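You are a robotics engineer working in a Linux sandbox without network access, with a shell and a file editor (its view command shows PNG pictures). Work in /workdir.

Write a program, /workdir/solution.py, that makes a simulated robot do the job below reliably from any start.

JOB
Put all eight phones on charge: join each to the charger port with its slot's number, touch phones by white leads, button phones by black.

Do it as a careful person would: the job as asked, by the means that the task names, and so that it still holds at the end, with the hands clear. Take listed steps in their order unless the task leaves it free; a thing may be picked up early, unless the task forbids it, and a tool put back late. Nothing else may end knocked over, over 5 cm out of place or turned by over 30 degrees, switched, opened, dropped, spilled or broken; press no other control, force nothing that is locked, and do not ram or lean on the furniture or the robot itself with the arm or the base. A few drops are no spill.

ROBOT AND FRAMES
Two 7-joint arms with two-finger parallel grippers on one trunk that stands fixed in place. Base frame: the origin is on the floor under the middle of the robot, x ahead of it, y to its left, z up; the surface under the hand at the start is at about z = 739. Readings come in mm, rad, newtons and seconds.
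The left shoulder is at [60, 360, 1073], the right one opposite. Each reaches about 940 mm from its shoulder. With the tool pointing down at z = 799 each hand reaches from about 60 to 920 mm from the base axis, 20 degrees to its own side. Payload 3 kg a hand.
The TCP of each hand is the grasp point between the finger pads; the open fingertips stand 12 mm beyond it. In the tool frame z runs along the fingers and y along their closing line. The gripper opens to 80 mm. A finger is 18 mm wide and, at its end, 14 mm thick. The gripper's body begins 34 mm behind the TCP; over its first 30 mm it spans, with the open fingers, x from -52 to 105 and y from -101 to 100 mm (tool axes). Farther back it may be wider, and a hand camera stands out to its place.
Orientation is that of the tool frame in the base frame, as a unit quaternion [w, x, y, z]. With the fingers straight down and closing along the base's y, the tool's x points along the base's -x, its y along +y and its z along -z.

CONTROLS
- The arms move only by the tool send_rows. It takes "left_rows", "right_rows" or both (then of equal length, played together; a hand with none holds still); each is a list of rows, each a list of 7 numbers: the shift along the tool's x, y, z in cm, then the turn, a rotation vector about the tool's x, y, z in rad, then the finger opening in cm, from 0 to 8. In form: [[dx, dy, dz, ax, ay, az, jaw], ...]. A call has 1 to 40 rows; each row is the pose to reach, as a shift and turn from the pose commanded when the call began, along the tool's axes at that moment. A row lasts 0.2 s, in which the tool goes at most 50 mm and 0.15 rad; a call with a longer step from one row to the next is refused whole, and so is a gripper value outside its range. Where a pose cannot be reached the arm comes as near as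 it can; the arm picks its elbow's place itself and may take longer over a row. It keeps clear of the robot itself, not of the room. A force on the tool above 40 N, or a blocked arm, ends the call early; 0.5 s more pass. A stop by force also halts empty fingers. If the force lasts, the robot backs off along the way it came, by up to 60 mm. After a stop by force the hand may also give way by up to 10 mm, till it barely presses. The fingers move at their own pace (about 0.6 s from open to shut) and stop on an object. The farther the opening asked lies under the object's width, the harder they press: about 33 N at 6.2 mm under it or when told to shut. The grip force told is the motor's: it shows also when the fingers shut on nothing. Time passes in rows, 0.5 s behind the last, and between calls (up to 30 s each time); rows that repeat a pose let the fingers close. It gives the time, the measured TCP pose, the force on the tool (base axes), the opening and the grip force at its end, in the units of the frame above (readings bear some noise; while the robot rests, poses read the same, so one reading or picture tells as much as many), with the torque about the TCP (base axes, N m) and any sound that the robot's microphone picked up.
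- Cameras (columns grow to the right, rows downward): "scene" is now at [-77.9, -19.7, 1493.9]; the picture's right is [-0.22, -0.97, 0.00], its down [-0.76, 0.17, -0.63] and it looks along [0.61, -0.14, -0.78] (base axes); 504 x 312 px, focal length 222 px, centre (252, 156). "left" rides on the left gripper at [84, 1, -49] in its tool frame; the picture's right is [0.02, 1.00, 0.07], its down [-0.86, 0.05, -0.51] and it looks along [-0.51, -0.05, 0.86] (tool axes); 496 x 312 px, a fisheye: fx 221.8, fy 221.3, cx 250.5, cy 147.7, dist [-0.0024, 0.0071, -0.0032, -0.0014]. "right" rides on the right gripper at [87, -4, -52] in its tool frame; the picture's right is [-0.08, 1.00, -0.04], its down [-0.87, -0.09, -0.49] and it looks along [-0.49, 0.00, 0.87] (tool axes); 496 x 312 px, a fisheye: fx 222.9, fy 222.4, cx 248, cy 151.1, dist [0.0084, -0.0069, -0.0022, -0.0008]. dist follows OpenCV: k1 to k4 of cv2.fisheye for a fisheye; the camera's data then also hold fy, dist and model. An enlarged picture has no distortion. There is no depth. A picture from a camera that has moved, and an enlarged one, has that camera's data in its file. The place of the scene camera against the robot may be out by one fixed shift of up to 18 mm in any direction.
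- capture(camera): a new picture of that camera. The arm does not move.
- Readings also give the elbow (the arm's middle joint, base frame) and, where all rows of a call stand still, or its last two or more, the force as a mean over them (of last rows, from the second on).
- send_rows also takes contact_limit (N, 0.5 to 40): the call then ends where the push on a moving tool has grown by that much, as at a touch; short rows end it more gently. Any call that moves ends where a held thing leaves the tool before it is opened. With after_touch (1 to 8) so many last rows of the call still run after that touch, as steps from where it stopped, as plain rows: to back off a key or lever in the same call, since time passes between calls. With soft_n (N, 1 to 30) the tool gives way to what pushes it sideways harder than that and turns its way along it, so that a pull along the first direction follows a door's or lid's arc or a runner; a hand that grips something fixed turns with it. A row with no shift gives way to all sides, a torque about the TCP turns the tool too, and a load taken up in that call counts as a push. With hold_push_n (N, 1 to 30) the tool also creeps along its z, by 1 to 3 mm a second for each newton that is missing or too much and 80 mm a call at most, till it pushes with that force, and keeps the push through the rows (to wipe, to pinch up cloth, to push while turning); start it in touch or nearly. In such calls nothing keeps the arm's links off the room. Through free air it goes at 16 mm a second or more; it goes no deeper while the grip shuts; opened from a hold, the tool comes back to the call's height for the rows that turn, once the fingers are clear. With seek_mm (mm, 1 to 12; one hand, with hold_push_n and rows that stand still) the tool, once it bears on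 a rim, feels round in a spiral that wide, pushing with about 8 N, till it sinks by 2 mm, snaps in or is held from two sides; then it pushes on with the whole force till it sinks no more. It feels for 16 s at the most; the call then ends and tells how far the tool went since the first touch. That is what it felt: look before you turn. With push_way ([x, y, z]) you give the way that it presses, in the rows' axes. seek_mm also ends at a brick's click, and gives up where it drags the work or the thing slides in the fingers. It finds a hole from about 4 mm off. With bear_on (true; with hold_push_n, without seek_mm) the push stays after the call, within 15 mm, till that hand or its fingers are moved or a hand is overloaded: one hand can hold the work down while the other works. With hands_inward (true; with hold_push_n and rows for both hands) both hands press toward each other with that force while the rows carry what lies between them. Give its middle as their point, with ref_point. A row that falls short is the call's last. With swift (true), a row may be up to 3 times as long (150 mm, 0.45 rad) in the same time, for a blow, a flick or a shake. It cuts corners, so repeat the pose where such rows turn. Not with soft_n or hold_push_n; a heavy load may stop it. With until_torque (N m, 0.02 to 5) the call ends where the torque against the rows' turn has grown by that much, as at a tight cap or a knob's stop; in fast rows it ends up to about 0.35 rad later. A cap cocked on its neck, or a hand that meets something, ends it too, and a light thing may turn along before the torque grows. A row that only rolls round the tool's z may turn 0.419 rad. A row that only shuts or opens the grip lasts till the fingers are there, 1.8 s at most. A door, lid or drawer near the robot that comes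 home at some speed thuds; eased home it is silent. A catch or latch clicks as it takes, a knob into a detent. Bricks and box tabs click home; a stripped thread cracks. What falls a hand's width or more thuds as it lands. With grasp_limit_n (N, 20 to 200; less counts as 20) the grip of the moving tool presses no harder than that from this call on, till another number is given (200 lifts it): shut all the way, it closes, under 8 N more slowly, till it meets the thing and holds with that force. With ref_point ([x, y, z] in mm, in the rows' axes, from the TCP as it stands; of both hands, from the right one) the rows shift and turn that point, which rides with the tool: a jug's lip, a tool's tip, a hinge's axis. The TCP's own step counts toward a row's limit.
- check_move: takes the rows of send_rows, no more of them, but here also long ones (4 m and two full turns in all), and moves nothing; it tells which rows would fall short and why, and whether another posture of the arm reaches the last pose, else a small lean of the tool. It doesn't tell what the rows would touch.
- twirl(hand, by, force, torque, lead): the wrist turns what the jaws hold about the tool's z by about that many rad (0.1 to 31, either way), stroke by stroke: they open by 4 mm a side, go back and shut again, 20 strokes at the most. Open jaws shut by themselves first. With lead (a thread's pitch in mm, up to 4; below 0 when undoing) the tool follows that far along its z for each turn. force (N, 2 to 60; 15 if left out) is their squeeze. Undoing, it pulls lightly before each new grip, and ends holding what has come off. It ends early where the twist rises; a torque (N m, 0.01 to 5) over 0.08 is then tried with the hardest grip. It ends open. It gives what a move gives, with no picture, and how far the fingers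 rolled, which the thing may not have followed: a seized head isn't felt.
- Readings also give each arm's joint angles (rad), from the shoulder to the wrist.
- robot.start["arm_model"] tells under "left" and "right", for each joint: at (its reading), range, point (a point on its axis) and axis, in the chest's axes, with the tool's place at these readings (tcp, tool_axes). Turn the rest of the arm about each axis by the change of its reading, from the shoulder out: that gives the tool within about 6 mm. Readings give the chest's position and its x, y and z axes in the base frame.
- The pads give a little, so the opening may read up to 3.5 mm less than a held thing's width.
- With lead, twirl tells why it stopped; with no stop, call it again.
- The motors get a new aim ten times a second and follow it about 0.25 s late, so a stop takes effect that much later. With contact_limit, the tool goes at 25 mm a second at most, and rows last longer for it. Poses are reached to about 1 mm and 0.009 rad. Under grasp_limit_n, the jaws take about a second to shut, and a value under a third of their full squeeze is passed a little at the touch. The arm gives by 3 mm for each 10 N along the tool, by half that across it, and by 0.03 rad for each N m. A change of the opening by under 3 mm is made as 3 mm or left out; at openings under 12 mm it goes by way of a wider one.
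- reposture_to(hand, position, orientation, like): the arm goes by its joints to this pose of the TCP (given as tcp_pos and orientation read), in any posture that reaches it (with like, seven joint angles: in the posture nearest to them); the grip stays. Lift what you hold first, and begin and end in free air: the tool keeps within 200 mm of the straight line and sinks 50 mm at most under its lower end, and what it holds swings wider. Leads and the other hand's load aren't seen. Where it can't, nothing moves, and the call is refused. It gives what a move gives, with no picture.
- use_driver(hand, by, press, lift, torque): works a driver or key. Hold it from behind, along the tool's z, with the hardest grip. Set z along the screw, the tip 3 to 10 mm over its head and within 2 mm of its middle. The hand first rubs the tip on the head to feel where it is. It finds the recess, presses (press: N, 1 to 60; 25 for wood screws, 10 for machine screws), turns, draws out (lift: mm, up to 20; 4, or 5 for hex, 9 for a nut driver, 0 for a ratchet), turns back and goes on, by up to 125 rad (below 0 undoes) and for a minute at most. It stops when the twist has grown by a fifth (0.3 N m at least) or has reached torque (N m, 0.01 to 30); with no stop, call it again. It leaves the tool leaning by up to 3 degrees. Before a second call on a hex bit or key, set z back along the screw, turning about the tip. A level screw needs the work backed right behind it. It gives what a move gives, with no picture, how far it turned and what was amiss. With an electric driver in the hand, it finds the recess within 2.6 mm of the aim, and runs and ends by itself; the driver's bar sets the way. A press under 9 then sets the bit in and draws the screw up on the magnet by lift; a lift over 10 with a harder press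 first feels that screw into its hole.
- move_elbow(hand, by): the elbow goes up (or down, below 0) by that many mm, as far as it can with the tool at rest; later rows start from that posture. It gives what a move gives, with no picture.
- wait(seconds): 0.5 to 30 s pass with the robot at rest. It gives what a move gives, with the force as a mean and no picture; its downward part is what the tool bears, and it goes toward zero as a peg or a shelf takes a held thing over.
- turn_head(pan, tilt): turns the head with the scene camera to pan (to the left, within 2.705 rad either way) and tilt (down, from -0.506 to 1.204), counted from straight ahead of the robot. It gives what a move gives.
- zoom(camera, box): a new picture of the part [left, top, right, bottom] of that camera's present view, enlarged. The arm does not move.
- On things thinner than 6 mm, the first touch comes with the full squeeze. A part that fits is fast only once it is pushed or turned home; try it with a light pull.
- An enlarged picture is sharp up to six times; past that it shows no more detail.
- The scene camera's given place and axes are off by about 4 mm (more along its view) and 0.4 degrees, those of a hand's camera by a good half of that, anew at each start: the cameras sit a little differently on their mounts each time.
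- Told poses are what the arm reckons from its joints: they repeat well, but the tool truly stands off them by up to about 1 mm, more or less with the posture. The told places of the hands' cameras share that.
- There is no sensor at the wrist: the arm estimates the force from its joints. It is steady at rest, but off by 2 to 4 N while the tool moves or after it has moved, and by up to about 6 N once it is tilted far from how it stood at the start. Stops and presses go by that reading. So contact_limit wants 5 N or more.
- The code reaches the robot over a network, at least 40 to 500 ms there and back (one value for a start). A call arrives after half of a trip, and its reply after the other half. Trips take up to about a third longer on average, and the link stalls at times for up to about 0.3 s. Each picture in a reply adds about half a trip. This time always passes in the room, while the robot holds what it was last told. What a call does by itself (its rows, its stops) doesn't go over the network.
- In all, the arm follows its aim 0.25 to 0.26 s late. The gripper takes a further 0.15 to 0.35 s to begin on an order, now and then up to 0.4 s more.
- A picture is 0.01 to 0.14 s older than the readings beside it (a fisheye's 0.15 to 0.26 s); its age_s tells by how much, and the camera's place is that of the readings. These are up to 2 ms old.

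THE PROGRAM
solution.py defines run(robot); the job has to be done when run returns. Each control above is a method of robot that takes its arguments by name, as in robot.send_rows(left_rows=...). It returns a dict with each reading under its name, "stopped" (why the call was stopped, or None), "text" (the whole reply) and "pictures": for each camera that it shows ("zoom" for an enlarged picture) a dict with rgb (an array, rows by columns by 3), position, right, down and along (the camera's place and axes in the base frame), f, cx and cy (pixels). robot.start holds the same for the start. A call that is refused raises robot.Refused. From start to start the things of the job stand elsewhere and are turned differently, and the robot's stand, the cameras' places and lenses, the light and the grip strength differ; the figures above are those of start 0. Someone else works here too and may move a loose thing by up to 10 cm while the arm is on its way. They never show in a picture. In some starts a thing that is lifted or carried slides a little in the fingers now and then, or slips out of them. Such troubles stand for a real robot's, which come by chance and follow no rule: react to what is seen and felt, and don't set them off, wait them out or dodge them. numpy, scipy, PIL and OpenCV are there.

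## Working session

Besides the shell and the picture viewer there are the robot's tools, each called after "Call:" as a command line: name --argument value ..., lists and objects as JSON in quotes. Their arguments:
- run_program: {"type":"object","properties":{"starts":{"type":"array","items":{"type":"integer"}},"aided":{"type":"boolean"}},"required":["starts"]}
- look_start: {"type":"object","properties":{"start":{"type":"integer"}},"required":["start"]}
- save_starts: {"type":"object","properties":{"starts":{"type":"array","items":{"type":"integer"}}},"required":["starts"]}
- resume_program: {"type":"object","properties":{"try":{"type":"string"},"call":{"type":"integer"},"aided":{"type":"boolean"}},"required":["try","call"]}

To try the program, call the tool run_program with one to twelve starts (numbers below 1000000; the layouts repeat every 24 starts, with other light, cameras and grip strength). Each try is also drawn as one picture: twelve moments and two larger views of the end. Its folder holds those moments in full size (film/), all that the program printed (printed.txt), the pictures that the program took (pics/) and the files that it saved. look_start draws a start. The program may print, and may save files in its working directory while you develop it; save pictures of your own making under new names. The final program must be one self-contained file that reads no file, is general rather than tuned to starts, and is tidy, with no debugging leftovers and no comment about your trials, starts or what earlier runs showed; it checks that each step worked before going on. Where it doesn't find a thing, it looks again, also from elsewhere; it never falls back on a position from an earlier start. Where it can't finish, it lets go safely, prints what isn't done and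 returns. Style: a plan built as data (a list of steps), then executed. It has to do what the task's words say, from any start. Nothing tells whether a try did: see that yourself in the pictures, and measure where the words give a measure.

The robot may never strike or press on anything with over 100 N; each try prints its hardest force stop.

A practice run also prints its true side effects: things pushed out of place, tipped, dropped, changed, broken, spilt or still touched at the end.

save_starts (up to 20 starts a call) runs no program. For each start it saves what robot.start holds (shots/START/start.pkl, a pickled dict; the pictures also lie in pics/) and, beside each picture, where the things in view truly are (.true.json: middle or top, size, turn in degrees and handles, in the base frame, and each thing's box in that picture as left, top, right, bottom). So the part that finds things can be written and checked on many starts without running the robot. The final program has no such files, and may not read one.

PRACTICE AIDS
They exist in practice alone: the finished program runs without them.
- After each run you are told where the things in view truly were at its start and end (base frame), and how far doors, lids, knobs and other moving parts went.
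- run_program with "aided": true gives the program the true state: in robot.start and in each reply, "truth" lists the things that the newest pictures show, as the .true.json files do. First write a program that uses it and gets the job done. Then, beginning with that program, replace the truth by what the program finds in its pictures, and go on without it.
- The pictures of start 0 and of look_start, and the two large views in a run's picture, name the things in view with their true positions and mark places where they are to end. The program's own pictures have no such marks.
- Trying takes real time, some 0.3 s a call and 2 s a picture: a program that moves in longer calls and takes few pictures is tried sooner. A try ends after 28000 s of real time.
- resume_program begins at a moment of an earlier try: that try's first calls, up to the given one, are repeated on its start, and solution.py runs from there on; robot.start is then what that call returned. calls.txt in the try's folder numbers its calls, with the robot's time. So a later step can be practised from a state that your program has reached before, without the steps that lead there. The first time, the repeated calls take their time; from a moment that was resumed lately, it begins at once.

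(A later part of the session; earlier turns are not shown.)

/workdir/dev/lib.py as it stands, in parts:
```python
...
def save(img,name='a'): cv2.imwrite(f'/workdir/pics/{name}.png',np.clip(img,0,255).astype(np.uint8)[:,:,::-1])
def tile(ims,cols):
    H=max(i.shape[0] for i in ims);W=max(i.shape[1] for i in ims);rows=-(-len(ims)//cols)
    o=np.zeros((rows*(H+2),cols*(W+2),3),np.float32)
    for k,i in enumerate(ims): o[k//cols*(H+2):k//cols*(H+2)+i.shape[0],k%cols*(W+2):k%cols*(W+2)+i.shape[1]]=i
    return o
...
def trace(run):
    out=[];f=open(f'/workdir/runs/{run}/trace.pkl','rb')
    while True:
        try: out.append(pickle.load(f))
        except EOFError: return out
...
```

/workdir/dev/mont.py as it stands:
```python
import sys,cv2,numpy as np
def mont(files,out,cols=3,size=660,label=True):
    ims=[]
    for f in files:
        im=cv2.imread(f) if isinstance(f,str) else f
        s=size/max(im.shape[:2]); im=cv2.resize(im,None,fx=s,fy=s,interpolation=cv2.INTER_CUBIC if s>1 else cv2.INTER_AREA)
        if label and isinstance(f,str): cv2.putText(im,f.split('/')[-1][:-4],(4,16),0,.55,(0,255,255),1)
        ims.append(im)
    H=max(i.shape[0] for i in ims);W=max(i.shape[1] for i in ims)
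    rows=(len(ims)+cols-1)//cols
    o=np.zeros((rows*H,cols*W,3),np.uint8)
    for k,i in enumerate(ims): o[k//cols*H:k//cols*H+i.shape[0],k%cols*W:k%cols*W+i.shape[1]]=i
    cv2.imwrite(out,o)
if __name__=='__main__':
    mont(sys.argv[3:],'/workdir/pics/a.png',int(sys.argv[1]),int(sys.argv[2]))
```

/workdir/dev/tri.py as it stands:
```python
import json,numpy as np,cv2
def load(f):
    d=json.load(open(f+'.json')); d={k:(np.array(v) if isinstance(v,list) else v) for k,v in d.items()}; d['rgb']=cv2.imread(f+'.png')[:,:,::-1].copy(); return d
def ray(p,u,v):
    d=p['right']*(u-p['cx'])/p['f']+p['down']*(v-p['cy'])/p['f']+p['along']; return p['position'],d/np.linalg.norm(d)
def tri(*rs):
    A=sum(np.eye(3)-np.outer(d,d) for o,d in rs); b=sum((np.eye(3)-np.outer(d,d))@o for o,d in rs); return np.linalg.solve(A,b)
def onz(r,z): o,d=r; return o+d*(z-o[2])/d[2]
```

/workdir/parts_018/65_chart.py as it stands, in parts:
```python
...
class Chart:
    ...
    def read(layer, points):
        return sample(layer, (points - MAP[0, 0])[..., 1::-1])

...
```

```bash
cd /workdir && python dev/sum.py 018; grep -E "STEP|takeable|plans|lies|move_lead|SETBACK|far end|closed|STOPPED|CANNOT" runs/018_start9/log.txt | awk -F'[][ ]' '$2>690 && $2<1065' | cut -c1-190
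```

```text
3 (1730s): #8@39 C8 rock P2 #7@177 C P #6@271 C s s s P #5@455 C P2 #4@557 C s P #3@679 m C s s s s !890:lead's free end could not  #3@890 s P #2@977 STOPPED@998 PUT@998 !1000:hand was stopped with lead #2@1000 C P #1@1095 C P5
9 (1998s): #8@39 C s rock P #7@159 C P #6@256 C s P #5@395 rock C P #4@497 rock C s P #3@629 m C s s s s !842:lead's free end could not  #3@842 s s s s !999:lead's free end could not  #3@999 s s rock P #2@1113 C P2 #1@1214 C P
[702 1058s] takeable? 12.50 [ -52.17 -203.96    3.5 ] -100.00 litter 0 off [22.83 66.04  3.5 ]
[702 1058s] plans left []
[702 1058s] plans right []
[702 1058s] plans left [0.05 0.05 0.05]
[702 1058s] plans right [0.38 0.39 0.39]
[707 1074s] move_lead left white 12.50 [ -52.17 -203.96    3.5 ] -100.00 hold 0 3.14 0 0 to [-120. -234.   12.]
[712 1079s] lies white 12.50 0.40 [ -53.27 -209.5     6.25] [-96.42  -3.97 -70.32]
[717 1089s] closed None 7.30 30.6
[733 1112s] takeable? 12.50 [-118.06 -242.59    3.5 ] -110.00 litter 0 off [1.94 2.41 3.5 ]
[733 1112s] plans left [0.07 0.11 0.13]
[733 1112s] plans right [0.13 0.14 0.15]
[741 1125s] lies white 12.50 0.56 [-117.14 -244.91    7.97] [-108.87    0.31   57.27]
[742 1128s] plans left [0.07 0.08 0.12]
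[742 1128s] plans right [0.43 0.45 0.46]
[747 1141s] move_lead left white 12.50 [-117.14 -244.91    7.97] -108.87 hold 0 3.14 0 0 to [ -75. -234.   12.]
[752 1146s] lies white 12.50 0.55 [-118.52 -242.41    8.72] [-109.13   -4.18   57.14]
[757 1157s] closed None 7.30 31.1
[773 1178s] takeable? 12.50 [ -71.53 -245.89    3.5 ] -98.00 litter 0 off [ 3.47 -0.89  3.5 ]
[773 1178s] plans left [0.08 0.09 0.1 ]
[773 1178s] plans right [0.12 0.13 0.16]
[781 1193s] lies white 12.50 0.59 [ -70.49 -249.2     7.62] [-96.6    0.67  55.03]
[782 1196s] plans left [0.11 0.12 0.14]
[782 1196s] plans right [0.42 0.42 0.44]
[788 1210s] move_lead left white 12.50 [ -70.49 -249.2     7.62] -96.60 hold 0 3.14 0 0 to [-120. -259.   12.]
[793 1215s] lies white 12.50 0.54 [ -72.29 -247.87    7.19] [-96.71  -2.66  54.08]
[798 1226s] closed None 7.30 31.0
[814 1247s] takeable? 12.50 [-117.59 -252.11    3.5 ] -116.00 litter 0 off [ 2.41 17.89  3.5 ]
[814 1247s] plans left [0.08 0.08 0.09]
[814 1247s] plans right [0.12 0.13 0.14]
[822 1260s] lies white 12.50 0.58 [-116.42 -254.81    7.23] [-115.07    0.89   71.57]
[823 1262s] plans left [1.39 1.42 1.56]
[823 1262s] plans right [0.43 0.44 0.46]
[825 1266s] move_lead right white 12.50 [-116.42 -254.81    7.23] -115.07 hold 0 0 0 0 to [ -75. -259.   12.]
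[830 1270s] lies white 12.50 0.52 [-116.1  -254.4     8.16] [-115.16   -1.09   71.62]
[835 1280s] closed None 7.30 31.0
[842 1291s] SETBACK the lead's free end could not be taken
[842 1291s] STEP connect 3 -1
[848 1293s] takeable? 12.50 [ -72.81 -265.87    3.5 ] -98.00 litter 0 off [2.19 4.13 3.5 ]
[848 1293s] plans left [0.09 0.1  0.12]
[848 1293s] plans right [0.14 0.14 0.16]
[856 1307s] lies white 12.50 0.56 [ -72.94 -267.91    7.48] [-98.1    0.92  68.38]
[857 1309s] plans left [0.18 0.19 0.2 ]
[857 1309s] plans right [0.42 0.43 0.44]
[863 1323s] move_lead left white 12.50 [ -72.94 -267.91    7.48] -98.10 hold 0 3.14 0 0 to [-120. -234.   12.]
[868 1327s] lies white 12.50 0.52 [ -74.98 -265.61    7.67] [-98.51  -2.19  67.97]
[873 1338s] closed None 7.30 31.3
[889 1360s] takeable? 12.50 [-116.69 -246.69    3.5 ] -108.00 litter 0 off [ 3.31 -1.69  3.5 ]
[889 1360s] plans left [0.07 0.09 0.1 ]
[889 1360s] plans right [0.14 0.14 0.17]
[897 1374s] lies white 12.50 0.58 [-116.45 -249.54    8.71] [-108.38   -0.2    54.38]
[898 1377s] plans left [0.08 0.08 0.09]
[898 1377s] plans right [0.42 0.43 0.46]
[904 1390s] move_lead left white 12.50 [-116.45 -249.54    8.71] -108.38 hold 0 3.14 0 0 to [ -75. -234.   12.]
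[909 1395s] lies white 12.50 0.55 [-117.93 -247.28    8.01] [-108.43   -2.63   53.24]
[914 1406s] closed None 7.30 31.0
[930 1427s] takeable? 12.50 [ -70.25 -245.93    3.5 ] -96.00 litter 0 off [ 4.75 -0.93  3.5 ]
[930 1427s] plans left [0.08 0.08 0.12]
[930 1427s] plans right [0.13 0.14 0.16]
[938 1443s] lies white 12.50 0.62 [ -69.21 -248.95    7.61] [-96.02   0.69  52.56]
[939 1446s] plans left [0.11 0.12 0.12]
[939 1446s] plans right [0.41 0.42 0.43]
[945 1460s] move_lead left white 12.50 [ -69.21 -248.95    7.61] -96.02 hold 0 3.14 0 0 to [-120. -259.   12.]
[950 1465s] lies white 12.50 0.54 [ -70.99 -247.09    7.55] [-96.13  -1.98  51.93]
[955 1475s] closed None 11.90 31.0
[971 1497s] takeable? 12.50 [-120.5  -247.06    3.5 ] -118.00 litter 0 off [-0.5  22.94  3.5 ]
[971 1497s] plans left [0.07 0.09 0.17]
[971 1497s] plans right [0.12 0.12 0.14]
[979 1511s] lies white 12.50 0.57 [-120.13 -249.75    8.55] [-118.25    0.7    54.88]
[980 1514s] plans left [1.47 1.86 2.35]
[980 1514s] plans right [0.45 0.46 0.47]
[982 1517s] move_lead right white 12.50 [-120.13 -249.75    8.55] -118.25 hold 0 0 0 0 to [ -75. -259.   12.]
[987 1522s] lies white 12.50 0.58 [-120.26 -250.39    8.53] [-118.1     0.73   55.31]
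[992 1531s] closed None 7.30 30.8
[999 1543s] SETBACK the lead's free end could not be taken
[999 1543s] STEP connect 3 -1
[1005 1545s] takeable? 12.50 [ -72.67 -266.88    3.5 ] -98.00 litter 0 off [2.33 3.12 3.5 ]
[1005 1545s] plans left [0.08 0.1  0.12]
[1005 1545s] plans right [0.14 0.14 0.16]
[1013 1559s] lies white 12.50 0.57 [ -72.47 -269.35    9.02] [-97.7   -0.84  66.37]
[1014 1562s] plans left []
[1014 1562s] plans right [0.37 0.37 0.39]
[1016 1566s] move_lead right white 12.50 [ -72.47 -269.35    9.02] -97.70 hold 0 0 -0.35 0 to [-120.   -235.71   14.36]
[1021 1571s] lies white 12.50 0.49 [ -72.54 -269.21    7.89] [-97.35   1.57  66.16]
[1026 1580s] closed None 7.00 30.2
[1039 1593s] takeable? 12.50 [-117.97 -245.93    3.5 ] -108.00 litter 0 off [ 2.03 -0.93  3.5 ]
[1039 1593s] plans left [0.07 0.1  0.1 ]
[1039 1593s] plans right [0.14 0.15 0.16]
[1047 1606s] lies white 12.50 0.59 [-118.08 -249.38    9.11] [-108.64   -0.38   50.7 ]
[1048 1609s] plans left [0.67 0.78 0.9 ]
[1048 1609s] plans right [0.44 0.45 0.45]
[1050 1612s] move_lead right white 12.50 [-118.08 -249.38    9.11] -108.64 hold 0 0 0 0 to [ -75. -234.   12.]
[1055 1616s] lies white 12.50 0.59 [-117.85 -248.6     7.18] [-108.22    1.07   48.71]
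[1060 1626s] closed None 12.40 30.9
```

```bash
cd /workdir && python - <<'E'
exec(open('dev/lib.py').read())
for r in ('018_start3','018_start9'):
    for c,n,k,rep in trace(r):
        if rep.get('stopped') and 'contact_limit' not in k: print(r,c,n,rep['stopped'],rep['text'][:300])
        elif rep.get('stopped') and 'touch' not in rep['stopped'] and 'contact' not in rep['stopped']: print(r,c,n,rep['stopped'],rep['text'][:300])
    print(set(rep.get('stopped') for c,n,k,rep in trace(r)))
E
cat runs/018_start3/printed.txt | tail -5; ls runs/018_start3 | grep -v -E "fit|mouth|after|state|chart"
```

```text
018_start3 56 send_rows stopped in row 11 (right hand): the force on the tool changed by as much as was asked; the commanded pose now lies on the row's line, as far along as the tool got clock: 91.4
left_tcp_pos: [364.6, 643.3, 1178.9]
left_orientation: [-0.006, -0.366, 0.931, -0.002]
left_contact_force: [-1.1, 0.4, 0.0]
left_ft_torque: [0.01, -0.04, -0.07]
left_grip_width: 80.0
left_finger_force: 0.1
left_joint angles: [-0.752, -0.447, 0.003, 2.246, 0.0, 1.354, -0.002]
left_elbow: 
018_start3 141 send_rows stopped in row 10 (right hand): the force on the tool changed by as much as was asked; the commanded pose now lies on the row's line, as far along as the tool got clock: 201.8
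left_tcp_pos: [364.7, 643.4, 1178.7]
left_orientation: [-0.006, -0.366, 0.931, -0.002]
left_contact_force: [-1.0, -0.5, 0.7]
left_ft_torque: [0.11, -0.09, -0.08]
left_grip_width: 80.0
left_finger_force: 0.1
left_joint angles: [-0.752, -0.447, 0.002, 2.246, 0.0, 1.354, -0.002]
left_elbow
018_start3 193 send_rows stopped in row 9 (right hand): the force on the tool passed its limit at 40 N (the readings are from after the stop); the commanded pose is now the measured one clock: 272.6
left_tcp_pos: [364.8, 643.2, 1179.0]
left_orientation: [-0.006, -0.366, 0.931, -0.002]
left_contact_force: [-0.8, 1.2, 0.1]
left_ft_torque: [-0.04, 0.01, -0.03]
left_grip_width: 80.0
left_finger_force: 0.2
left_joint angles: [-0.75, -0.447, 0.002, 2.246, 0.0, 1.354, 0.0]
left_elbow: [15
018_start3 243 send_rows stopped in row 11 (right hand): the force on the tool changed by as much as was asked; the commanded pose now lies on the row's line, as far along as the tool got clock: 339.7
left_tcp_pos: [364.7, 643.2, 1179.0]
left_orientation: [-0.006, -0.366, 0.931, -0.002]
left_contact_force: [-0.1, -0.1, 0.1]
left_ft_torque: [0.05, 0.05, -0.07]
left_grip_width: 80.0
left_finger_force: 0.1
left_joint angles: [-0.75, -0.447, 0.002, 2.246, 0.0, 1.354, 0.0]
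left_elbow: [15
018_start3 288 send_rows stopped in row 12 (left hand): the force on the tool changed by as much as was asked; the commanded pose now lies on the row's line, as far along as the tool got clock: 403.2
left_tcp_pos: [491.5, 188.1, 752.4]
left_orientation: [0.297, 0.643, -0.64, 0.298]
left_contact_force: [1.1, -0.5, 1.5]
left_ft_torque: [0.12, 0.21, -0.27]
left_grip_width: 23.2
left_finger_force: 0.4
left_joint angles: [-0.667, 0.763, 0.805, 2.388, 1.105, 0.391, 0.48]
left_elbow: [301.
018_start3 341 send_rows stopped in row 12 (right hand): the force on the tool changed by as much as was asked; the commanded pose now lies on the row's line, as far along as the tool got clock: 478.9
left_tcp_pos: [364.6, 643.2, 1178.4]
left_orientation: [-0.002, -0.366, 0.93, -0.002]
left_contact_force: [0.2, 0.9, -0.6]
left_ft_torque: [-0.03, 0.06, -0.15]
left_grip_width: 18.3
left_finger_force: 0.1
left_joint angles: [-0.759, -0.452, 0.007, 2.253, 0.005, 1.346, -0.003]
left_elbow
018_start3 368 send_rows stopped in row 10 (left hand): the force on the tool changed by as much as was asked; the commanded pose now lies on the row's line, as far along as the tool got clock: 520.0
left_tcp_pos: [446.8, 160.5, 752.8]
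left_orientation: [-0.001, 0.742, 0.67, -0.002]
left_contact_force: [0.1, 1.4, 1.4]
left_ft_torque: [-0.05, 0.14, -0.16]
left_grip_width: 18.3
left_finger_force: 0.5
left_joint angles: [-0.377, 0.593, 0.667, 2.461, -1.084, 0.4, -0.422]
left_elbow: [29
018_start3 395 send_rows stopped in row 11 (right hand): the force on the tool changed by as much as was asked; the commanded pose now lies on the row's line, as far along as the tool got clock: 562.2
left_tcp_pos: [364.8, 643.3, 1178.5]
left_orientation: [-0.005, -0.367, 0.93, -0.001]
left_contact_force: [0.6, 0.0, 1.0]
left_ft_torque: [-0.01, 0.13, -0.01]
left_grip_width: 20.5
left_finger_force: 0.0
left_joint angles: [-0.763, -0.447, 0.012, 2.248, 0.003, 1.351, -0.002]
left_elbow:
018_start3 425 send_rows stopped in row 11 (left hand): the force on the tool changed by as much as was asked; the commanded pose now lies on the row's line, as far along as the tool got clock: 608.3
left_tcp_pos: [433.3, 152.9, 755.0]
left_orientation: [-0.295, 0.653, 0.628, 0.303]
left_contact_force: [-1.5, 1.7, 3.8]
left_ft_torque: [0.13, -0.1, -0.12]
left_grip_width: 16.1
left_finger_force: 0.2
left_joint angles: [0.93, 0.627, -0.19, 2.175, -0.592, 1.068, -0.382]
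left_elbow: [22
018_start3 472 send_rows stopped in row 13 (left hand): the force on the tool changed by as much as was asked; the commanded pose now lies on the row's line, as far along as the tool got clock: 674.9
left_tcp_pos: [398.1, 63.0, 752.2]
left_orientation: [0.278, 0.682, -0.596, 0.318]
left_contact_force: [0.0, -1.0, 0.9]
left_ft_torque: [0.15, 0.18, -0.21]
left_grip_width: 23.2
left_finger_force: 0.1
left_joint angles: [0.007, 0.564, 0.52, 2.454, 2.128, 0.546, 0.014]
left_elbow: [288.9
018_start3 523 send_rows stopped in row 11 (left hand): the force on the tool changed by as much as was asked; the commanded pose now lies on the row's line, as far along as the tool got clock: 742.7
left_tcp_pos: [473.1, 186.2, 752.8]
left_orientation: [-0.335, 0.557, 0.714, 0.261]
left_contact_force: [-1.8, 1.5, 1.8]
left_ft_torque: [-0.12, -0.25, -0.14]
left_grip_width: 16.1
left_finger_force: 0.2
left_joint angles: [-1.553, -1.136, 2.183, 2.037, 0.377, 1.143, -0.983]
left_elbow:
018_start3 575 send_rows stopped in row 10 (right hand): the force on the tool changed by as much as was asked; the commanded pose now lies on the row's line, as far along as the tool got clock: 814.5
left_tcp_pos: [364.4, 643.2, 1178.4]
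left_orientation: [-0.005, -0.367, 0.93, -0.002]
left_contact_force: [0.7, -0.3, 0.7]
left_ft_torque: [0.12, 0.12, -0.11]
left_grip_width: 11.8
left_finger_force: 0.1
left_joint angles: [-0.757, -0.45, 0.007, 2.25, 0.003, 1.351, 0.0]
left_elbow: [15.
018_start3 626 send_rows stopped in row 10 (right hand): the force on the tool changed by as much as was asked; the commanded pose now lies on the row's line, as far along as the tool got clock: 882.5
left_tcp_pos: [364.4, 643.2, 1178.4]
left_orientation: [-0.005, -0.367, 0.93, -0.002]
left_contact_force: [-0.5, -0.1, 1.0]
left_ft_torque: [0.08, -0.05, -0.13]
left_grip_width: 11.8
left_finger_force: 0.1
left_joint angles: [-0.757, -0.45, 0.007, 2.25, 0.003, 1.351, 0.0]
left_elbow: [1
018_start3 653 send_rows stopped in row 10 (right hand): the force on the tool changed by as much as was asked; the commanded pose now lies on the row's line, as far along as the tool got clock: 921.1
left_tcp_pos: [364.4, 643.2, 1178.4]
left_orientation: [-0.005, -0.367, 0.93, -0.002]
left_contact_force: [-0.1, 0.2, 1.3]
left_ft_torque: [-0.09, 0.07, -0.13]
left_grip_width: 11.8
left_finger_force: 0.1
left_joint angles: [-0.757, -0.45, 0.005, 2.25, 0.003, 1.351, 0.0]
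left_elbow: [14
018_start3 691 send_rows stopped in row 12 (right hand): the force on the tool changed by as much as was asked; the commanded pose now lies on the row's line, as far along as the tool got clock: 973.0
left_tcp_pos: [364.4, 643.2, 1178.4]
left_orientation: [-0.005, -0.367, 0.93, -0.002]
left_contact_force: [0.3, -0.1, 0.0]
left_ft_torque: [0.01, 0.09, -0.05]
left_grip_width: 11.8
left_finger_force: 0.0
left_joint angles: [-0.756, -0.45, 0.005, 2.25, 0.003, 1.351, 0.0]
left_elbow: [14.
018_start3 713 send_rows stopped in row 11 (right hand): the force on the tool changed by as much as was asked; the commanded pose now lies on the row's line, as far along as the tool got clock: 1009.8
left_tcp_pos: [364.4, 643.2, 1178.4]
left_orientation: [-0.005, -0.367, 0.93, -0.002]
left_contact_force: [0.3, -0.3, 0.3]
left_ft_torque: [0.06, 0.09, -0.07]
left_grip_width: 11.8
left_finger_force: 0.0
left_joint angles: [-0.756, -0.45, 0.005, 2.25, 0.003, 1.351, 0.0]
left_elbow: [14
018_start3 766 send_rows stopped in row 11 (right hand): the force on the tool changed by as much as was asked; the commanded pose now lies on the row's line, as far along as the tool got clock: 1080.7
left_tcp_pos: [364.4, 643.2, 1178.4]
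left_orientation: [-0.005, -0.367, 0.93, -0.002]
left_contact_force: [0.1, -0.7, 0.2]
left_ft_torque: [0.04, -0.04, -0.07]
left_grip_width: 11.8
left_finger_force: 0.1
left_joint angles: [-0.754, -0.45, 0.005, 2.25, 0.002, 1.351, 0.0]
left_elbow: [1
018_start3 801 send_rows stopped in row 10 (right hand): the force on the tool changed by as much as was asked; the commanded pose now lies on the row's line, as far along as the tool got clock: 1128.1
left_tcp_pos: [364.4, 643.2, 1178.4]
left_orientation: [-0.005, -0.367, 0.93, -0.002]
left_contact_force: [-0.7, -0.5, 0.2]
left_ft_torque: [0.04, -0.11, -0.05]
left_grip_width: 11.8
left_finger_force: 0.1
left_joint angles: [-0.754, -0.45, 0.003, 2.25, 0.002, 1.351, 0.0]
left_elbow: [
018_start3 840 send_rows stopped in row 13 (left hand): the force on the tool changed by as much as was asked; the commanded pose now lies on the row's line, as far along as the tool got clock: 1186.5
left_tcp_pos: [420.8, -306.0, 749.5]
left_orientation: [0.0, 0.782, 0.623, 0.001]
left_contact_force: [-0.2, -0.2, 0.7]
left_ft_torque: [0.09, 0.01, -0.07]
left_grip_width: 21.4
left_finger_force: 0.0
left_joint angles: [0.836, 1.166, 0.374, 1.121, -0.435, 0.93, -0.538]
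left_elbow: [25
018_start3 880 send_rows stopped in row 13 (left hand): the force on the tool changed by as much as was asked; the commanded pose now lies on the row's line, as far along as the tool got clock: 1250.2
left_tcp_pos: [378.9, -306.7, 749.4]
left_orientation: [-0.001, 0.894, 0.449, 0.0]
left_contact_force: [0.4, -0.7, 0.7]
left_ft_torque: [0.01, 0.02, -0.02]
left_grip_width: 21.7
left_finger_force: 0.1
left_joint angles: [0.864, 1.094, 0.367, 1.26, -0.433, 0.867, -0.881]
left_elbow: [24
018_start3 921 send_rows stopped in row 13 (left hand): the force on the tool changed by as much as was asked; the commanded pose now lies on the row's line, as far along as the tool got clock: 1315.3
left_tcp_pos: [416.6, -323.0, 749.5]
left_orientation: [0.0, 0.796, 0.605, 0.002]
left_contact_force: [0.5, 0.3, 0.3]
left_ft_torque: [-0.04, 0.02, 0.08]
left_grip_width: 21.4
left_finger_force: 0.1
left_joint angles: [0.909, 1.213, 0.312, 1.005, -0.361, 0.972, -0.611]
left_elbow: [238
018_start3 949 send_rows stopped in row 10 (right hand): the force on the tool changed by as much as was asked; the commanded pose now lies on the row's line, as far along as the tool got clock: 1357.0
left_tcp_pos: [364.0, 643.5, 1178.4]
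left_orientation: [-0.003, -0.366, 0.93, -0.001]
left_contact_force: [-0.9, 0.4, 0.7]
left_ft_torque: [-0.05, -0.06, -0.05]
left_grip_width: 22.6
left_finger_force: 0.1
left_joint angles: [-0.752, -0.452, 0.003, 2.253, 0.0, 1.346, 0.0]
left_elbow: [
018_start3 995 send_rows stopped in row 13 (left hand): the force on the tool changed by as much as was asked; the commanded pose now lies on the row's line, as far along as the tool got clock: 1424.2
left_tcp_pos: [548.1, 117.6, 752.2]
left_orientation: [0.298, 0.644, -0.638, 0.3]
left_contact_force: [0.4, -1.8, 0.6]
left_ft_torque: [0.28, 0.2, 0.0]
left_grip_width: 22.6
left_finger_force: 0.1
left_joint angles: [-0.517, 0.897, 0.824, 2.194, 0.986, 0.312, 0.682]
left_elbow: [335.0,
018_start3 998 send_rows stopped in row 6 (left hand): the held thing left the tool; the commanded pose is now the measured one clock: 1428.7
left_tcp_pos: [547.5, 117.5, 852.4]
left_orientation: [0.297, 0.645, -0.637, 0.3]
left_contact_force: [1.4, -1.1, 0.4]
left_ft_torque: [0.15, 0.29, -0.1]
left_grip_width: 0.0
left_finger_force: 21.7
left_joint angles: [-0.599, 0.595, 0.927, 2.302, 1.018, 0.456, 0.84]
left_elbow: [278.0
018_start3 1018 send_rows stopped in row 13 (left hand): the force on the tool changed by as much as was asked; the commanded pose now lies on the row's line, as far along as the tool got clock: 1459.8
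left_tcp_pos: [548.2, 113.3, 752.3]
left_orientation: [0.289, 0.663, -0.618, 0.31]
left_contact_force: [0.1, -1.0, 1.0]
left_ft_torque: [0.2, 0.18, -0.21]
left_grip_width: 23.2
left_finger_force: 0.1
left_joint angles: [-0.361, 0.801, 0.695, 2.168, 1.3, 0.393, 0.515]
left_elbow: [332.1
018_start3 1068 send_rows stopped in row 12 (left hand): the force on the tool changed by as much as was asked; the commanded pose now lies on the row's line, as far along as the tool got clock: 1526.0
left_tcp_pos: [524.9, 256.1, 752.9]
left_orientation: [-0.323, 0.584, 0.693, 0.272]
left_contact_force: [-0.6, 0.8, 2.5]
left_ft_torque: [-0.13, -0.18, -0.04]
left_grip_width: 19.8
left_finger_force: 0.0
left_joint angles: [-1.751, -1.079, 2.232, 2.07, 0.195, 0.946, -1.021]
left_elbow:
018_start3 1112 send_rows stopped in row 13 (left hand): the force on the tool changed by as much as was asked; the commanded pose now lies on the row's line, as far along as the tool got clock: 1587.7
left_tcp_pos: [636.2, 175.9, 752.0]
left_orientation: [-0.36, -0.481, 0.768, -0.223]
left_contact_force: [0.7, 0.2, 1.3]
left_ft_torque: [-0.05, 0.15, -0.2]
left_grip_width: 22.6
left_finger_force: 0.1
left_joint angles: [-0.426, 1.019, 0.616, 1.696, 0.325, 0.958, 0.913]
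left_elbow: [3
018_start3 1163 send_rows stopped in row 12 (left hand): the force on the tool changed by as much as was asked; the commanded pose now lies on the row's line, as far along as the tool got clock: 1655.0
left_tcp_pos: [496.0, 258.0, 752.8]
left_orientation: [-0.366, 0.452, 0.785, 0.211]
left_contact_force: [0.4, 0.2, 3.1]
left_ft_torque: [-0.16, -0.04, 0.08]
left_grip_width: 19.2
left_finger_force: 0.1
left_joint angles: [-1.799, -1.1, 2.218, 1.995, 0.358, 1.204, -0.895]
left_elbow: [1
{None, "stopped in row 10 (right hand): the force on the tool changed by as much as was asked; the commanded pose now lies on the row's line, as far along as the tool got", "stopped in row 13 (left hand): the force on the tool changed by as much as was asked; the commanded pose now lies on the row's line, as far along as the tool got", 'stopped in row 6 (left hand): the held thing left the tool; the commanded pose is now the measured one', "stopped in row 12 (right hand): the force on the tool changed by as much as was asked; the commanded pose now lies on the row's line, as far along as the tool got", "stopped in row 10 (left hand): the force on the tool changed by as much as was asked; the commanded pose now lies on the row's line, as far along as the tool got", "stopped in row 11 (left hand): the force on the tool changed by as much as was asked; the commanded pose now lies on the row's line, as far along as the tool got", "stopped in row 11 (right hand): the force on the tool changed by as much as was asked; the commanded pose now lies on the row's line, as far along as the tool got", 'stopped in row 9 (right hand): the force on the tool passed its limit at 40 N (the readings are from after the stop); the commanded pose is now the measured one', "stopped in row 12 (left hand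): the force on the tool changed by as much as was asked; the commanded pose now lies on the row's line, as far along as the tool got"}
< truncated lines 254-272 >
...ck: 207.5
left_tcp_pos: [364.3, 643.1, 1179.0]
left_orientation: [-0.003, -0.367, 0.93, -0.001]
left_contact_force: [1.2, -1.6, 0.5]
left_ft_torque: [0.15, 0.13, -0.04]
left_grip_width: 79.9
left_finger_force: 0.0
left_joint angles: [-0.749, -0.452, 0.0, 2.251, 0.0, 1.349, 0.002]
left_elbow: [13.
018_start9 176 send_rows stopped in row 10 (right hand): the force on the tool changed by as much as was asked; the commanded pose now lies on the row's line, as far along as the tool got clock: 276.0
left_tcp_pos: [364.1, 643.2, 1179.0]
left_orientation: [-0.003, -0.367, 0.93, -0.001]
left_contact_force: [0.6, -1.0, 1.6]
left_ft_torque: [0.18, 0.07, 0.17]
left_grip_width: 79.9
left_finger_force: 0.1
left_joint angles: [-0.749, -0.452, -0.002, 2.251, 0.0, 1.349, 0.002]
left_elbow: [1
018_start9 227 send_rows stopped in row 10 (right hand): the force on the tool changed by as much as was asked; the commanded pose now lies on the row's line, as far along as the tool got clock: 349.7
left_tcp_pos: [364.0, 642.9, 1178.8]
left_orientation: [-0.003, -0.367, 0.93, -0.001]
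left_contact_force: [-0.2, -1.8, 1.9]
left_ft_torque: [0.17, 0.0, 0.08]
left_grip_width: 79.9
left_finger_force: 0.0
left_joint angles: [-0.747, -0.452, -0.002, 2.251, 0.0, 1.349, 0.003]
left_elbow: [1
018_start9 276 send_rows stopped in row 11 (left hand): the force on the tool changed by as much as was asked; the commanded pose now lies on the row's line, as far along as the tool got clock: 427.4
left_tcp_pos: [321.3, 27.9, 759.2]
left_orientation: [0.282, 0.676, -0.604, 0.315]
left_contact_force: [-0.3, -2.1, 3.8]
left_ft_torque: [0.47, 0.12, 0.07]
left_grip_width: 23.0
left_finger_force: 0.0
left_joint angles: [-0.106, 0.616, 0.754, 2.529, 2.433, 0.483, -0.291]
left_elbow: [29
018_start9 333 send_rows stopped in row 9 (left hand): the force on the tool changed by as much as was asked; the commanded pose now lies on the row's line, as far along as the tool got clock: 512.4
left_tcp_pos: [361.7, 160.5, 759.5]
left_orientation: [0.0, 0.554, 0.832, 0.0]
left_contact_force: [-0.8, -0.2, 4.4]
left_ft_torque: [0.15, -0.02, 0.07]
left_grip_width: 18.6
left_finger_force: 0.1
left_joint angles: [2.37, -0.763, -2.11, 2.637, -1.504, 0.637, 0.421]
left_elbow: [287.9,
018_start9 365 send_rows stopped in row 8 (left hand): the force on the tool changed by as much as was asked; the commanded pose now lies on the row's line, as far along as the tool got clock: 559.7
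left_tcp_pos: [374.2, 138.1, 761.7]
left_orientation: [-0.334, 0.548, 0.724, 0.254]
left_contact_force: [2.1, -1.2, -0.1]
left_ft_torque: [-0.01, 0.13, 0.32]
left_grip_width: 16.5
left_finger_force: 0.1
left_joint angles: [1.649, 0.845, -0.803, 2.197, 0.211, 1.138, -0.677]
left_elbow: [
018_start9 412 send_rows stopped in row 11 (left hand): the force on the tool changed by as much as was asked; the commanded pose now lies on the row's line, as far along as the tool got clock: 627.6
left_tcp_pos: [377.1, 91.3, 759.3]
left_orientation: [0.273, 0.693, -0.584, 0.325]
left_contact_force: [1.0, -2.7, 3.4]
left_ft_torque: [0.63, 0.33, 0.07]
left_grip_width: 23.2
left_finger_force: 0.0
left_joint angles: [1.206, 0.503, -0.607, 2.634, 2.232, 1.023, 0.307]
left_elbow: [179.
018_start9 469 send_rows stopped in row 11 (left hand): the force on the tool changed by as much as was asked; the commanded pose now lies on the row's line, as far along as the tool got clock: 705.9
left_tcp_pos: [404.6, 187.5, 759.3]
left_orientation: [-0.353, 0.503, 0.753, 0.235]
left_contact_force: [4.1, -2.2, 0.9]
left_ft_torque: [0.03, 0.35, 0.37]
left_grip_width: 16.2
left_finger_force: 0.0
left_joint angles: [1.581, 0.922, -0.864, 2.19, 0.286, 1.15, -0.757]
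left_elbow: [120.
018_start9 515 send_rows stopped in row 9 (right hand): the force on the tool changed by as much as was asked; the commanded pose now lies on the row's line, as far along as the tool got clock: 775.4
left_tcp_pos: [364.3, 642.9, 1179.2]
left_orientation: [-0.004, -0.368, 0.93, -0.003]
left_contact_force: [0.1, -0.5, 1.4]
left_ft_torque: [0.13, 0.12, 0.03]
left_grip_width: 11.9
left_finger_force: 0.0
left_joint angles: [-0.752, -0.45, 0.002, 2.248, 0.003, 1.353, 0.002]
left_elbow: [1
018_start9 573 send_rows stopped in row 11 (left hand): the force on the tool changed by as much as was asked; the commanded pose now lies on the row's line, as far along as the tool got clock: 866.0
left_tcp_pos: [476.9, -317.2, 756.8]
left_orientation: [-0.001, 0.692, 0.722, 0.001]
left_contact_force: [1.1, -0.4, 2.1]
left_ft_torque: [-0.06, 0.21, 0.1]
left_grip_width: 21.6
left_finger_force: 0.0
left_joint angles: [1.005, 1.358, 0.035, 0.668, -0.04, 1.117, -0.497]
left_elbow: [23
018_start9 602 send_rows stopped in row 9 (right hand): the force on the tool changed by as much as was asked; the commanded pose now lies on the row's line, as far along as the tool got clock: 912.7
left_tcp_pos: [364.1, 643.1, 1178.9]
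left_orientation: [-0.004, -0.367, 0.93, -0.003]
left_contact_force: [-0.1, 0.2, 0.0]
left_ft_torque: [-0.05, -0.01, 0.03]
left_grip_width: 21.6
left_finger_force: 0.1
left_joint angles: [-0.75, -0.45, 0.0, 2.25, 0.002, 1.353, 0.0]
left_elbow: [14.0,
018_start9 640 send_rows stopped in row 11 (right hand): the force on the tool changed by as much as was asked; the commanded pose now lies on the row's line, as far along as the tool got clock: 969.1
left_tcp_pos: [364.1, 643.1, 1178.9]
left_orientation: [-0.004, -0.367, 0.93, -0.003]
left_contact_force: [0.5, -1.8, 0.8]
left_ft_torque: [0.24, 0.07, 0.0]
left_grip_width: 21.6
left_finger_force: 0.0
left_joint angles: [-0.75, -0.45, 0.0, 2.25, 0.002, 1.353, 0.0]
left_elbow: [14.0, 31
018_start9 661 send_rows stopped in row 10 (right hand): the force on the tool changed by as much as was asked; the commanded pose now lies on the row's line, as far along as the tool got clock: 1007.1
left_tcp_pos: [364.1, 643.1, 1178.9]
left_orientation: [-0.004, -0.367, 0.93, -0.003]
left_contact_force: [2.1, -0.8, 1.5]
left_ft_torque: [-0.05, 0.29, -0.01]
left_grip_width: 21.6
left_finger_force: 0.1
left_joint angles: [-0.75, -0.45, 0.0, 2.25, 0.002, 1.353, 0.0]
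left_elbow: [14.0
018_start9 715 send_rows stopped in row 10 (left hand): the force on the tool changed by as much as was asked; the commanded pose now lies on the row's line, as far along as the tool got clock: 1086.3
left_tcp_pos: [448.5, -281.4, 757.2]
left_orientation: [-0.001, 0.713, 0.701, -0.001]
left_contact_force: [0.2, -0.4, 2.2]
left_ft_torque: [0.01, 0.02, 0.18]
left_grip_width: 21.6
left_finger_force: 0.0
left_joint angles: [0.789, 1.114, 0.351, 1.196, -0.403, 0.901, -0.38]
left_elbow: [
018_start9 755 send_rows stopped in row 12 (left hand): the force on the tool changed by as much as was asked; the commanded pose now lies on the row's line, as far along as the tool got clock: 1153.8
left_tcp_pos: [389.6, -321.1, 756.7]
left_orientation: [0.0, 0.787, 0.617, 0.0]
left_contact_force: [0.2, -2.9, 2.3]
left_ft_torque: [0.26, 0.17, 0.12]
left_grip_width: 21.6
left_finger_force: 0.1
left_joint angles: [0.883, 1.143, 0.365, 1.14, -0.417, 0.929, -0.511]
left_elbow: [240.0,
018_start9 796 send_rows stopped in row 11 (left hand): the force on the tool changed by as much as was asked; the commanded pose now lies on the row's line, as far along as the tool got clock: 1222.8
left_tcp_pos: [433.3, -321.6, 756.9]
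left_orientation: [-0.001, 0.714, 0.7, -0.001]
left_contact_force: [1.7, 0.2, 0.9]
left_ft_torque: [-0.07, 0.19, 0.07]
left_grip_width: 21.3
left_finger_force: 0.0
left_joint angles: [1.052, 1.203, 0.028, 0.96, -0.03, 0.979, -0.51]
left_elbow: [218.
018_start9 833 send_rows stopped in row 9 (right hand): the force on the tool changed by as much as was asked; the commanded pose now lies on the row's line, as far along as the tool got clock: 1277.2
left_tcp_pos: [363.8, 643.0, 1179.0]
left_orientation: [-0.003, -0.366, 0.931, -0.002]
left_contact_force: [1.0, -0.4, -0.8]
left_ft_torque: [-0.06, 0.08, -0.03]
left_grip_width: 20.2
left_finger_force: 0.0
left_joint angles: [-0.752, -0.452, 0.002, 2.251, 0.003, 1.349, -0.003]
left_el
018_start9 871 send_rows stopped in row 10 (left hand): the force on the tool changed by as much as was asked; the commanded pose now lies on the row's line, as far along as the tool got clock: 1334.7
left_tcp_pos: [433.3, -339.4, 756.8]
left_orientation: [-0.001, 0.727, 0.687, 0.001]
left_contact_force: [2.0, -0.7, 1.5]
left_ft_torque: [0.08, 0.26, 0.19]
left_grip_width: 21.9
left_finger_force: 0.0
left_joint angles: [1.051, 1.332, 0.07, 0.721, -0.08, 1.094, -0.522]
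left_elbow: [21
018_start9 912 send_rows stopped in row 11 (left hand): the force on the tool changed by as much as was asked; the commanded pose now lies on the row's line, as far along as the tool got clock: 1402.6
left_tcp_pos: [390.8, -325.2, 756.7]
left_orientation: [0.0, 0.781, 0.624, 0.0]
left_contact_force: [1.2, -1.7, 1.4]
left_ft_torque: [0.21, 0.21, 0.07]
left_grip_width: 21.3
left_finger_force: 0.1
left_joint angles: [1.047, 1.124, 0.115, 1.117, -0.133, 0.908, -0.616]
left_elbow: [212.0
018_start9 953 send_rows stopped in row 11 (left hand): the force on the tool changed by as much as was asked; the commanded pose now lies on the row's line, as far along as the tool got clock: 1472.3
left_tcp_pos: [434.8, -321.2, 757.1]
left_orientation: [-0.001, 0.711, 0.703, 0.0]
left_contact_force: [0.2, -0.8, 0.7]
left_ft_torque: [0.14, 0.07, 0.1]
left_grip_width: 21.9
left_finger_force: 0.0
left_joint angles: [1.049, 1.208, 0.033, 0.951, -0.037, 0.986, -0.499]
left_elbow: [219
018_start9 990 send_rows stopped in row 9 (right hand): the force on the tool changed by as much as was asked; the commanded pose now lies on the row's line, as far along as the tool got clock: 1528.5
left_tcp_pos: [364.6, 642.8, 1179.0]
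left_orientation: [-0.003, -0.365, 0.931, -0.001]
left_contact_force: [0.2, -2.3, 0.5]
left_ft_torque: [0.18, 0.13, -0.01]
left_grip_width: 21.9
left_finger_force: 0.1
left_joint angles: [-0.757, -0.45, 0.007, 2.25, 0.003, 1.349, -0.005]
left_elbow:
018_start9 1024 send_rows stopped in row 9 (right hand): the force on the tool changed by as much as was asked; the commanded pose now lies on the row's line, as far along as the tool got clock: 1577.7
left_tcp_pos: [364.6, 642.8, 1179.0]
left_orientation: [-0.003, -0.365, 0.931, -0.001]
left_contact_force: [1.0, -0.3, -1.0]
left_ft_torque: [-0.02, 0.17, 0.02]
left_grip_width: 21.9
left_finger_force: 0.1
left_joint angles: [-0.756, -0.45, 0.007, 2.25, 0.003, 1.349, -0.005]
left_elbow
018_start9 1058 send_rows stopped in row 9 (right hand): the force on the tool changed by as much as was asked; the commanded pose now lies on the row's line, as far along as the tool got clock: 1623.5
left_tcp_pos: [364.6, 642.8, 1179.0]
left_orientation: [-0.003, -0.365, 0.931, -0.001]
left_contact_force: [1.1, -1.0, 0.1]
left_ft_torque: [0.02, 0.25, 0.06]
left_grip_width: 21.9
left_finger_force: 0.0
left_joint angles: [-0.756, -0.45, 0.005, 2.25, 0.003, 1.349, -0.003]
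left_elbow: 
018_start9 1084 send_rows stopped in row 9 (right hand): the force on the tool changed by as much as was asked; the commanded pose now lies on the row's line, as far along as the tool got clock: 1660.3
left_tcp_pos: [364.6, 642.8, 1179.0]
left_orientation: [-0.003, -0.365, 0.931, -0.001]
left_contact_force: [1.6, -1.4, -0.1]
left_ft_torque: [0.11, 0.27, -0.02]
left_grip_width: 21.9
left_finger_force: 0.1
left_joint angles: [-0.756, -0.45, 0.005, 2.25, 0.003, 1.349, -0.003]
left_elbow
018_start9 1132 send_rows stopped in row 11 (left hand): the force on the tool changed by as much as was asked; the commanded pose now lies on the row's line, as far along as the tool got clock: 1732.4
left_tcp_pos: [499.9, 132.2, 759.2]
left_orientation: [0.289, 0.663, -0.618, 0.31]
left_contact_force: [0.5, -1.1, 2.3]
left_ft_torque: [0.34, 0.15, 0.1]
left_grip_width: 22.7
left_finger_force: 0.1
left_joint angles: [-0.36, 0.677, 0.658, 2.316, 1.478, 0.457, 0.363]
left_elbow: [310.8
018_start9 1182 send_rows stopped in row 11 (left hand): the force on the tool changed by as much as was asked; the commanded pose now lies on the row's line, as far along as the tool got clock: 1801.0
left_tcp_pos: [415.3, 283.3, 759.1]
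left_orientation: [-0.337, 0.544, 0.724, 0.256]
left_contact_force: [3.4, -2.2, -0.5]
left_ft_torque: [0.16, 0.42, 0.31]
left_grip_width: 19.7
left_finger_force: 0.0
left_joint angles: [-1.62, -0.876, 2.246, 2.403, 0.157, 0.873, -0.855]
left_elbow: [
018_start9 1232 send_rows stopped in row 11 (left hand): the force on the tool changed by as much as was asked; the commanded pose now lies on the row's line, as far along as the tool got clock: 1875.3
left_tcp_pos: [632.9, 191.7, 759.3]
left_orientation: [-0.31, -0.617, 0.664, -0.288]
left_contact_force: [0.8, -0.1, 1.5]
left_ft_torque: [0.18, 0.09, 0.11]
left_grip_width: 22.7
left_finger_force: 0.1
left_joint angles: [-0.562, 0.939, 0.709, 1.953, 0.574, 0.599, 0.93]
left_elbow: [33
018_start9 1282 send_rows stopped in row 11 (left hand): the force on the tool changed by as much as was asked; the commanded pose now lies on the row's line, as far along as the tool got clock: 1944.8
left_tcp_pos: [412.6, 247.8, 759.1]
left_orientation: [-0.387, 0.372, 0.826, 0.174]
left_contact_force: [2.4, -1.3, -0.1]
left_ft_torque: [0.1, 0.1, 0.32]
left_grip_width: 19.4
left_finger_force: 0.1
left_joint angles: [-1.693, -0.977, 2.222, 2.182, 0.44, 1.255, -0.754]
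left_elbow: [16
{None, "stopped in row 10 (right hand): the force on the tool changed by as much as was asked; the commanded pose now lies on the row's line, as far along as the tool got", "stopped in row 9 (left hand): the force on the tool changed by as much as was asked; the commanded pose now lies on the row's line, as far along as the tool got", "stopped in row 11 (left hand): the force on the tool changed by as much as was asked; the commanded pose now lies on the row's line, as far along as the tool got", "stopped in row 10 (left hand): the force on the tool changed by as much as was asked; the commanded pose now lies on the row's line, as far along as the tool got", "stopped in row 11 (right hand): the force on the tool changed by as much as was asked; the commanded pose now lies on the row's line, as far along as the tool got", "stopped in row 8 (left hand): the force on the tool changed by as much as was asked; the commanded pose now lies on the row's line, as far along as the tool got", "stopped in row 9 (right hand): the force on the tool changed by as much as was asked; the commanded pose now lies on the row's line, as far along as the tool got", "stopped in row 12 (left hand): the force on the tool changed by as much as was asked; the commanded pose now lies on the row's line, as far along as the tool got"}
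calls.txt
film
film.png
inspect1210.pkl
inspect1214.pkl
inspect1220.pkl
inspect1224.pkl
log.txt
pics
printed.txt
solution.py
trace.pkl
```

```bash
cd /workdir && for s in 3 9; do grep -E "STEP conn|far end|lies white 12|closed 12|lies white 16|SEATED 12" runs/018_start$s/log.txt | awk -F'[][ ]' '$2>490' | sed -E 's/ +/ /g; s/([0-9]+)\.[0-9]+/\1/g; s/ [0-9]+s\]/]/' | awk -v s=$s '!(s==9 && substr($1,2)+0>745 && substr($1,2)+0<1060)' | cut -c1-80; done; grep -E "^\[19[0-5] " runs/018_start3/log.txt; python - <<'E'
exec(open('dev/lib.py').read())
for c,n,k,rep in trace('018_start3'):
    if c in (191,192,193,194,195): print(c,rep['clock'],rep['right_tcp_pos'],rep['right_contact_force'],rep['right_grip_width'])
E
```

```text
[557] STEP connect 4 -1
[565] far end [ -75. -300. 0.]
[572] lies white 16 0 [ 44 -250 4] [96 -2 -0]
[623] lies white 12 0 [ -1 -254 5] [-79 -2 -15]
[650] lies white 12 0 [ -74 -251 5] [-90 -1 0]
[655] closed 12 11 28
[674] SEATED 12 (0, 0) 6 10 [ 0 0 -6 ]
[679] STEP connect 3 -1
[703] far end [ -75. -270. 0.]
[710] lies white 16 0 [ 36 -383 3] [169 -2 -1]
[763] lies white 12 0 [ -46 -208 -1] [-98 6 42]
[790] lies white 12 0 [-117 -252 8] [-112 0 56]
[798] lies white 12 0 [-117 -252 8] [-111 0. 57]
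[825] lies white 12 0 [ -70 -246 7] [-99 -0 45]
[837] lies white 12 0 [ -70 -245 7] [-98 -2 46]
[866] lies white 12 0 [-116 -247 7] [-122 -0 41]
[877] lies white 12 0 [-116 -247 7] [-122 -1 41]
[890] STEP connect 3 -1
[907] lies white 12 0 [ -73 -262 7] [-101 0 44]
[918] lies white 12 0 [ -73 -261 7] [-101 -2 44]
[946] lies white 12 0 [-121 -243 6] [-109 0 34]
[951] closed 12 13 28
[972] SEATED 12 (0, 0) 8 18 [ 1 -0 -8]
[977] STEP connect 2 1
[984] far end [-60. 390. 0.]
[992] lies white 16 0 [ 31 179 4] [-85 -2 -0]
[1000] STEP connect 2 1
[1007] far end [-30. 340. 0.]
[1015] lies white 16 0 [ 32 175 4] [-81 -2 -0]
[1065] lies white 12 0 [ -6 351 4] [103 -0 -0]
[1070] closed 12 11 28
[1090] SEATED 12 (0, 0) 6 14 [ 0 -0 -6]
[1095] STEP connect 1 1
[1101] far end [-60. 400. 0.]
[1109] lies white 16 0 [107 244 3] [-111 -2 0]
[1160] lies white 12 0 [-42 349 3] [124 -1 1]
[1165] closed 12 11 27
[1204] SEATED 12 (-2, 0) 5 14 [-1 -0 -5]
[497] STEP connect 4 -1
[505] far end [ -75. -300. 0.]
[512] lies white 16 0 [ 36 -210 5] [74 -0 -1]
[570] lies white 12 0 [ -28 -247 5] [-93 -0 5]
[599] lies white 12 0 [ -73 -252 6] [-91 -1 5]
[604] closed 12 11 31
[624] SEATED 12 (0, 0) 6 14 [-0 0 -6]
[629] STEP connect 3 -1
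[651] far end [ -75. -270. 0.]
[658] lies white 16 0 [ 45 -381 5] [169 -0 -1]
[712] lies white 12 0 [ -53 -209 6] [-96 -3 -70]
[741] lies white 12 0 [-117 -244 7] [-108 0 57]
[1081] lies white 12 0 [ -70 -244 6] [-91 2 -26]
[1086] closed 12 11 30
[1108] SEATED 12 (0, 0) 6 14 [ 0 -1 -6]
[1113] STEP connect 2 1
[1121] far end [-60. 390. 0.]
[1129] lies white 16 0 [ 38 190 3] [-91 -1 -0]
[1179] lies white 12 0 [-34 385 4] [100 -2 -0]
[1184] closed 12 11 31
[1209] SEATED 12 (1, 0) 5 20 [ 1 0 -5]
[1214] STEP connect 1 1
[1220] far end [-60. 400. 0.]
[1229] lies white 16 0 [172 237 4] [-99 -2 -0]
[1279] lies white 12 0 [-48 346 3] [126 -2 0]
[1284] closed 12 11 31
[1303] SEATED 12 (0, 0) 6 13 [ 0 -0 -6]
[190 265s] fit 188 16 0.49 [-1.13 -0.67 -0.71] [ 0.    0.   -1.81]
[190 265s] fit 188 16 0.52 [ 0.06  0.14 -0.38] [ 3.83 -2.79  0.05]
[190 265s] lies black 16 0.52 [-127.93 -110.      4.29] [68.24 -2.79  3.83]
[193 273s] touch -0.23 [ 0.32  1.22 -2.  ]
[195 275s] closed 16 15.20 28.1
191 268.6 [362.2, -194.6, 782.4] [-0.1, -0.6, -3.1] 22.9
192 270.1 [361.4, -194.9, 759.0] [-0.7, 1.2, -1.6] 22.9
193 272.6 [361.8, -195.0, 752.3] [0.4, 1.2, -2.0] 22.9
194 273.6 [361.7, -194.8, 753.2] [0.5, 0.7, -2.0] 22.9
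195 275.4 [361.8, -194.9, 753.1] [0.5, 0.7, -1.8] 15.2
```

```bash
cd /workdir && ls runs/018_start9/chart* runs/018_start3/chart* | sed 's/.*chart//; s/.png//' | tr '\n' ' '
```

```text
0045 0131 0183 0233 0278 0328 0358 0383 0413 0461 0513 0565 0615 0642 0685 0703 0754 0782 0817 0858 0899 0938 0984 1007 1058 1101 1153 0045 0097 0119 0165 0217 0265 0317 0323 0348 0354 0401 0452 0458 0505 0558 0591 0635 0651 0702 0733 0773 0814 0848 0889 0930 0971 1005 1039 1073 1121 1172 1220 1272 
```

```bash
cd /workdir && python - <<'E'
exec(open('dev/lib.py').read())
ims=[]
for s,c in ((9,558),(9,702),(9,773),(9,1073),(3,615),(3,754),(3,1058),(9,1172),(9,1272)):
    im=cv2.imread(f'runs/018_start{s}/chart{c:04d}.png')[:,:,::-1]
    im=np.ascontiguousarray(im[130:540,60:560] if c in(1058,1172,1272) else im[130:540,440:940]); cv2.putText(im,f'{s}:{c}',(4,16),0,.55,(255,255,0),1); ims.append(im)
save(tile(ims,3))
E
```

```text
(no output)
```

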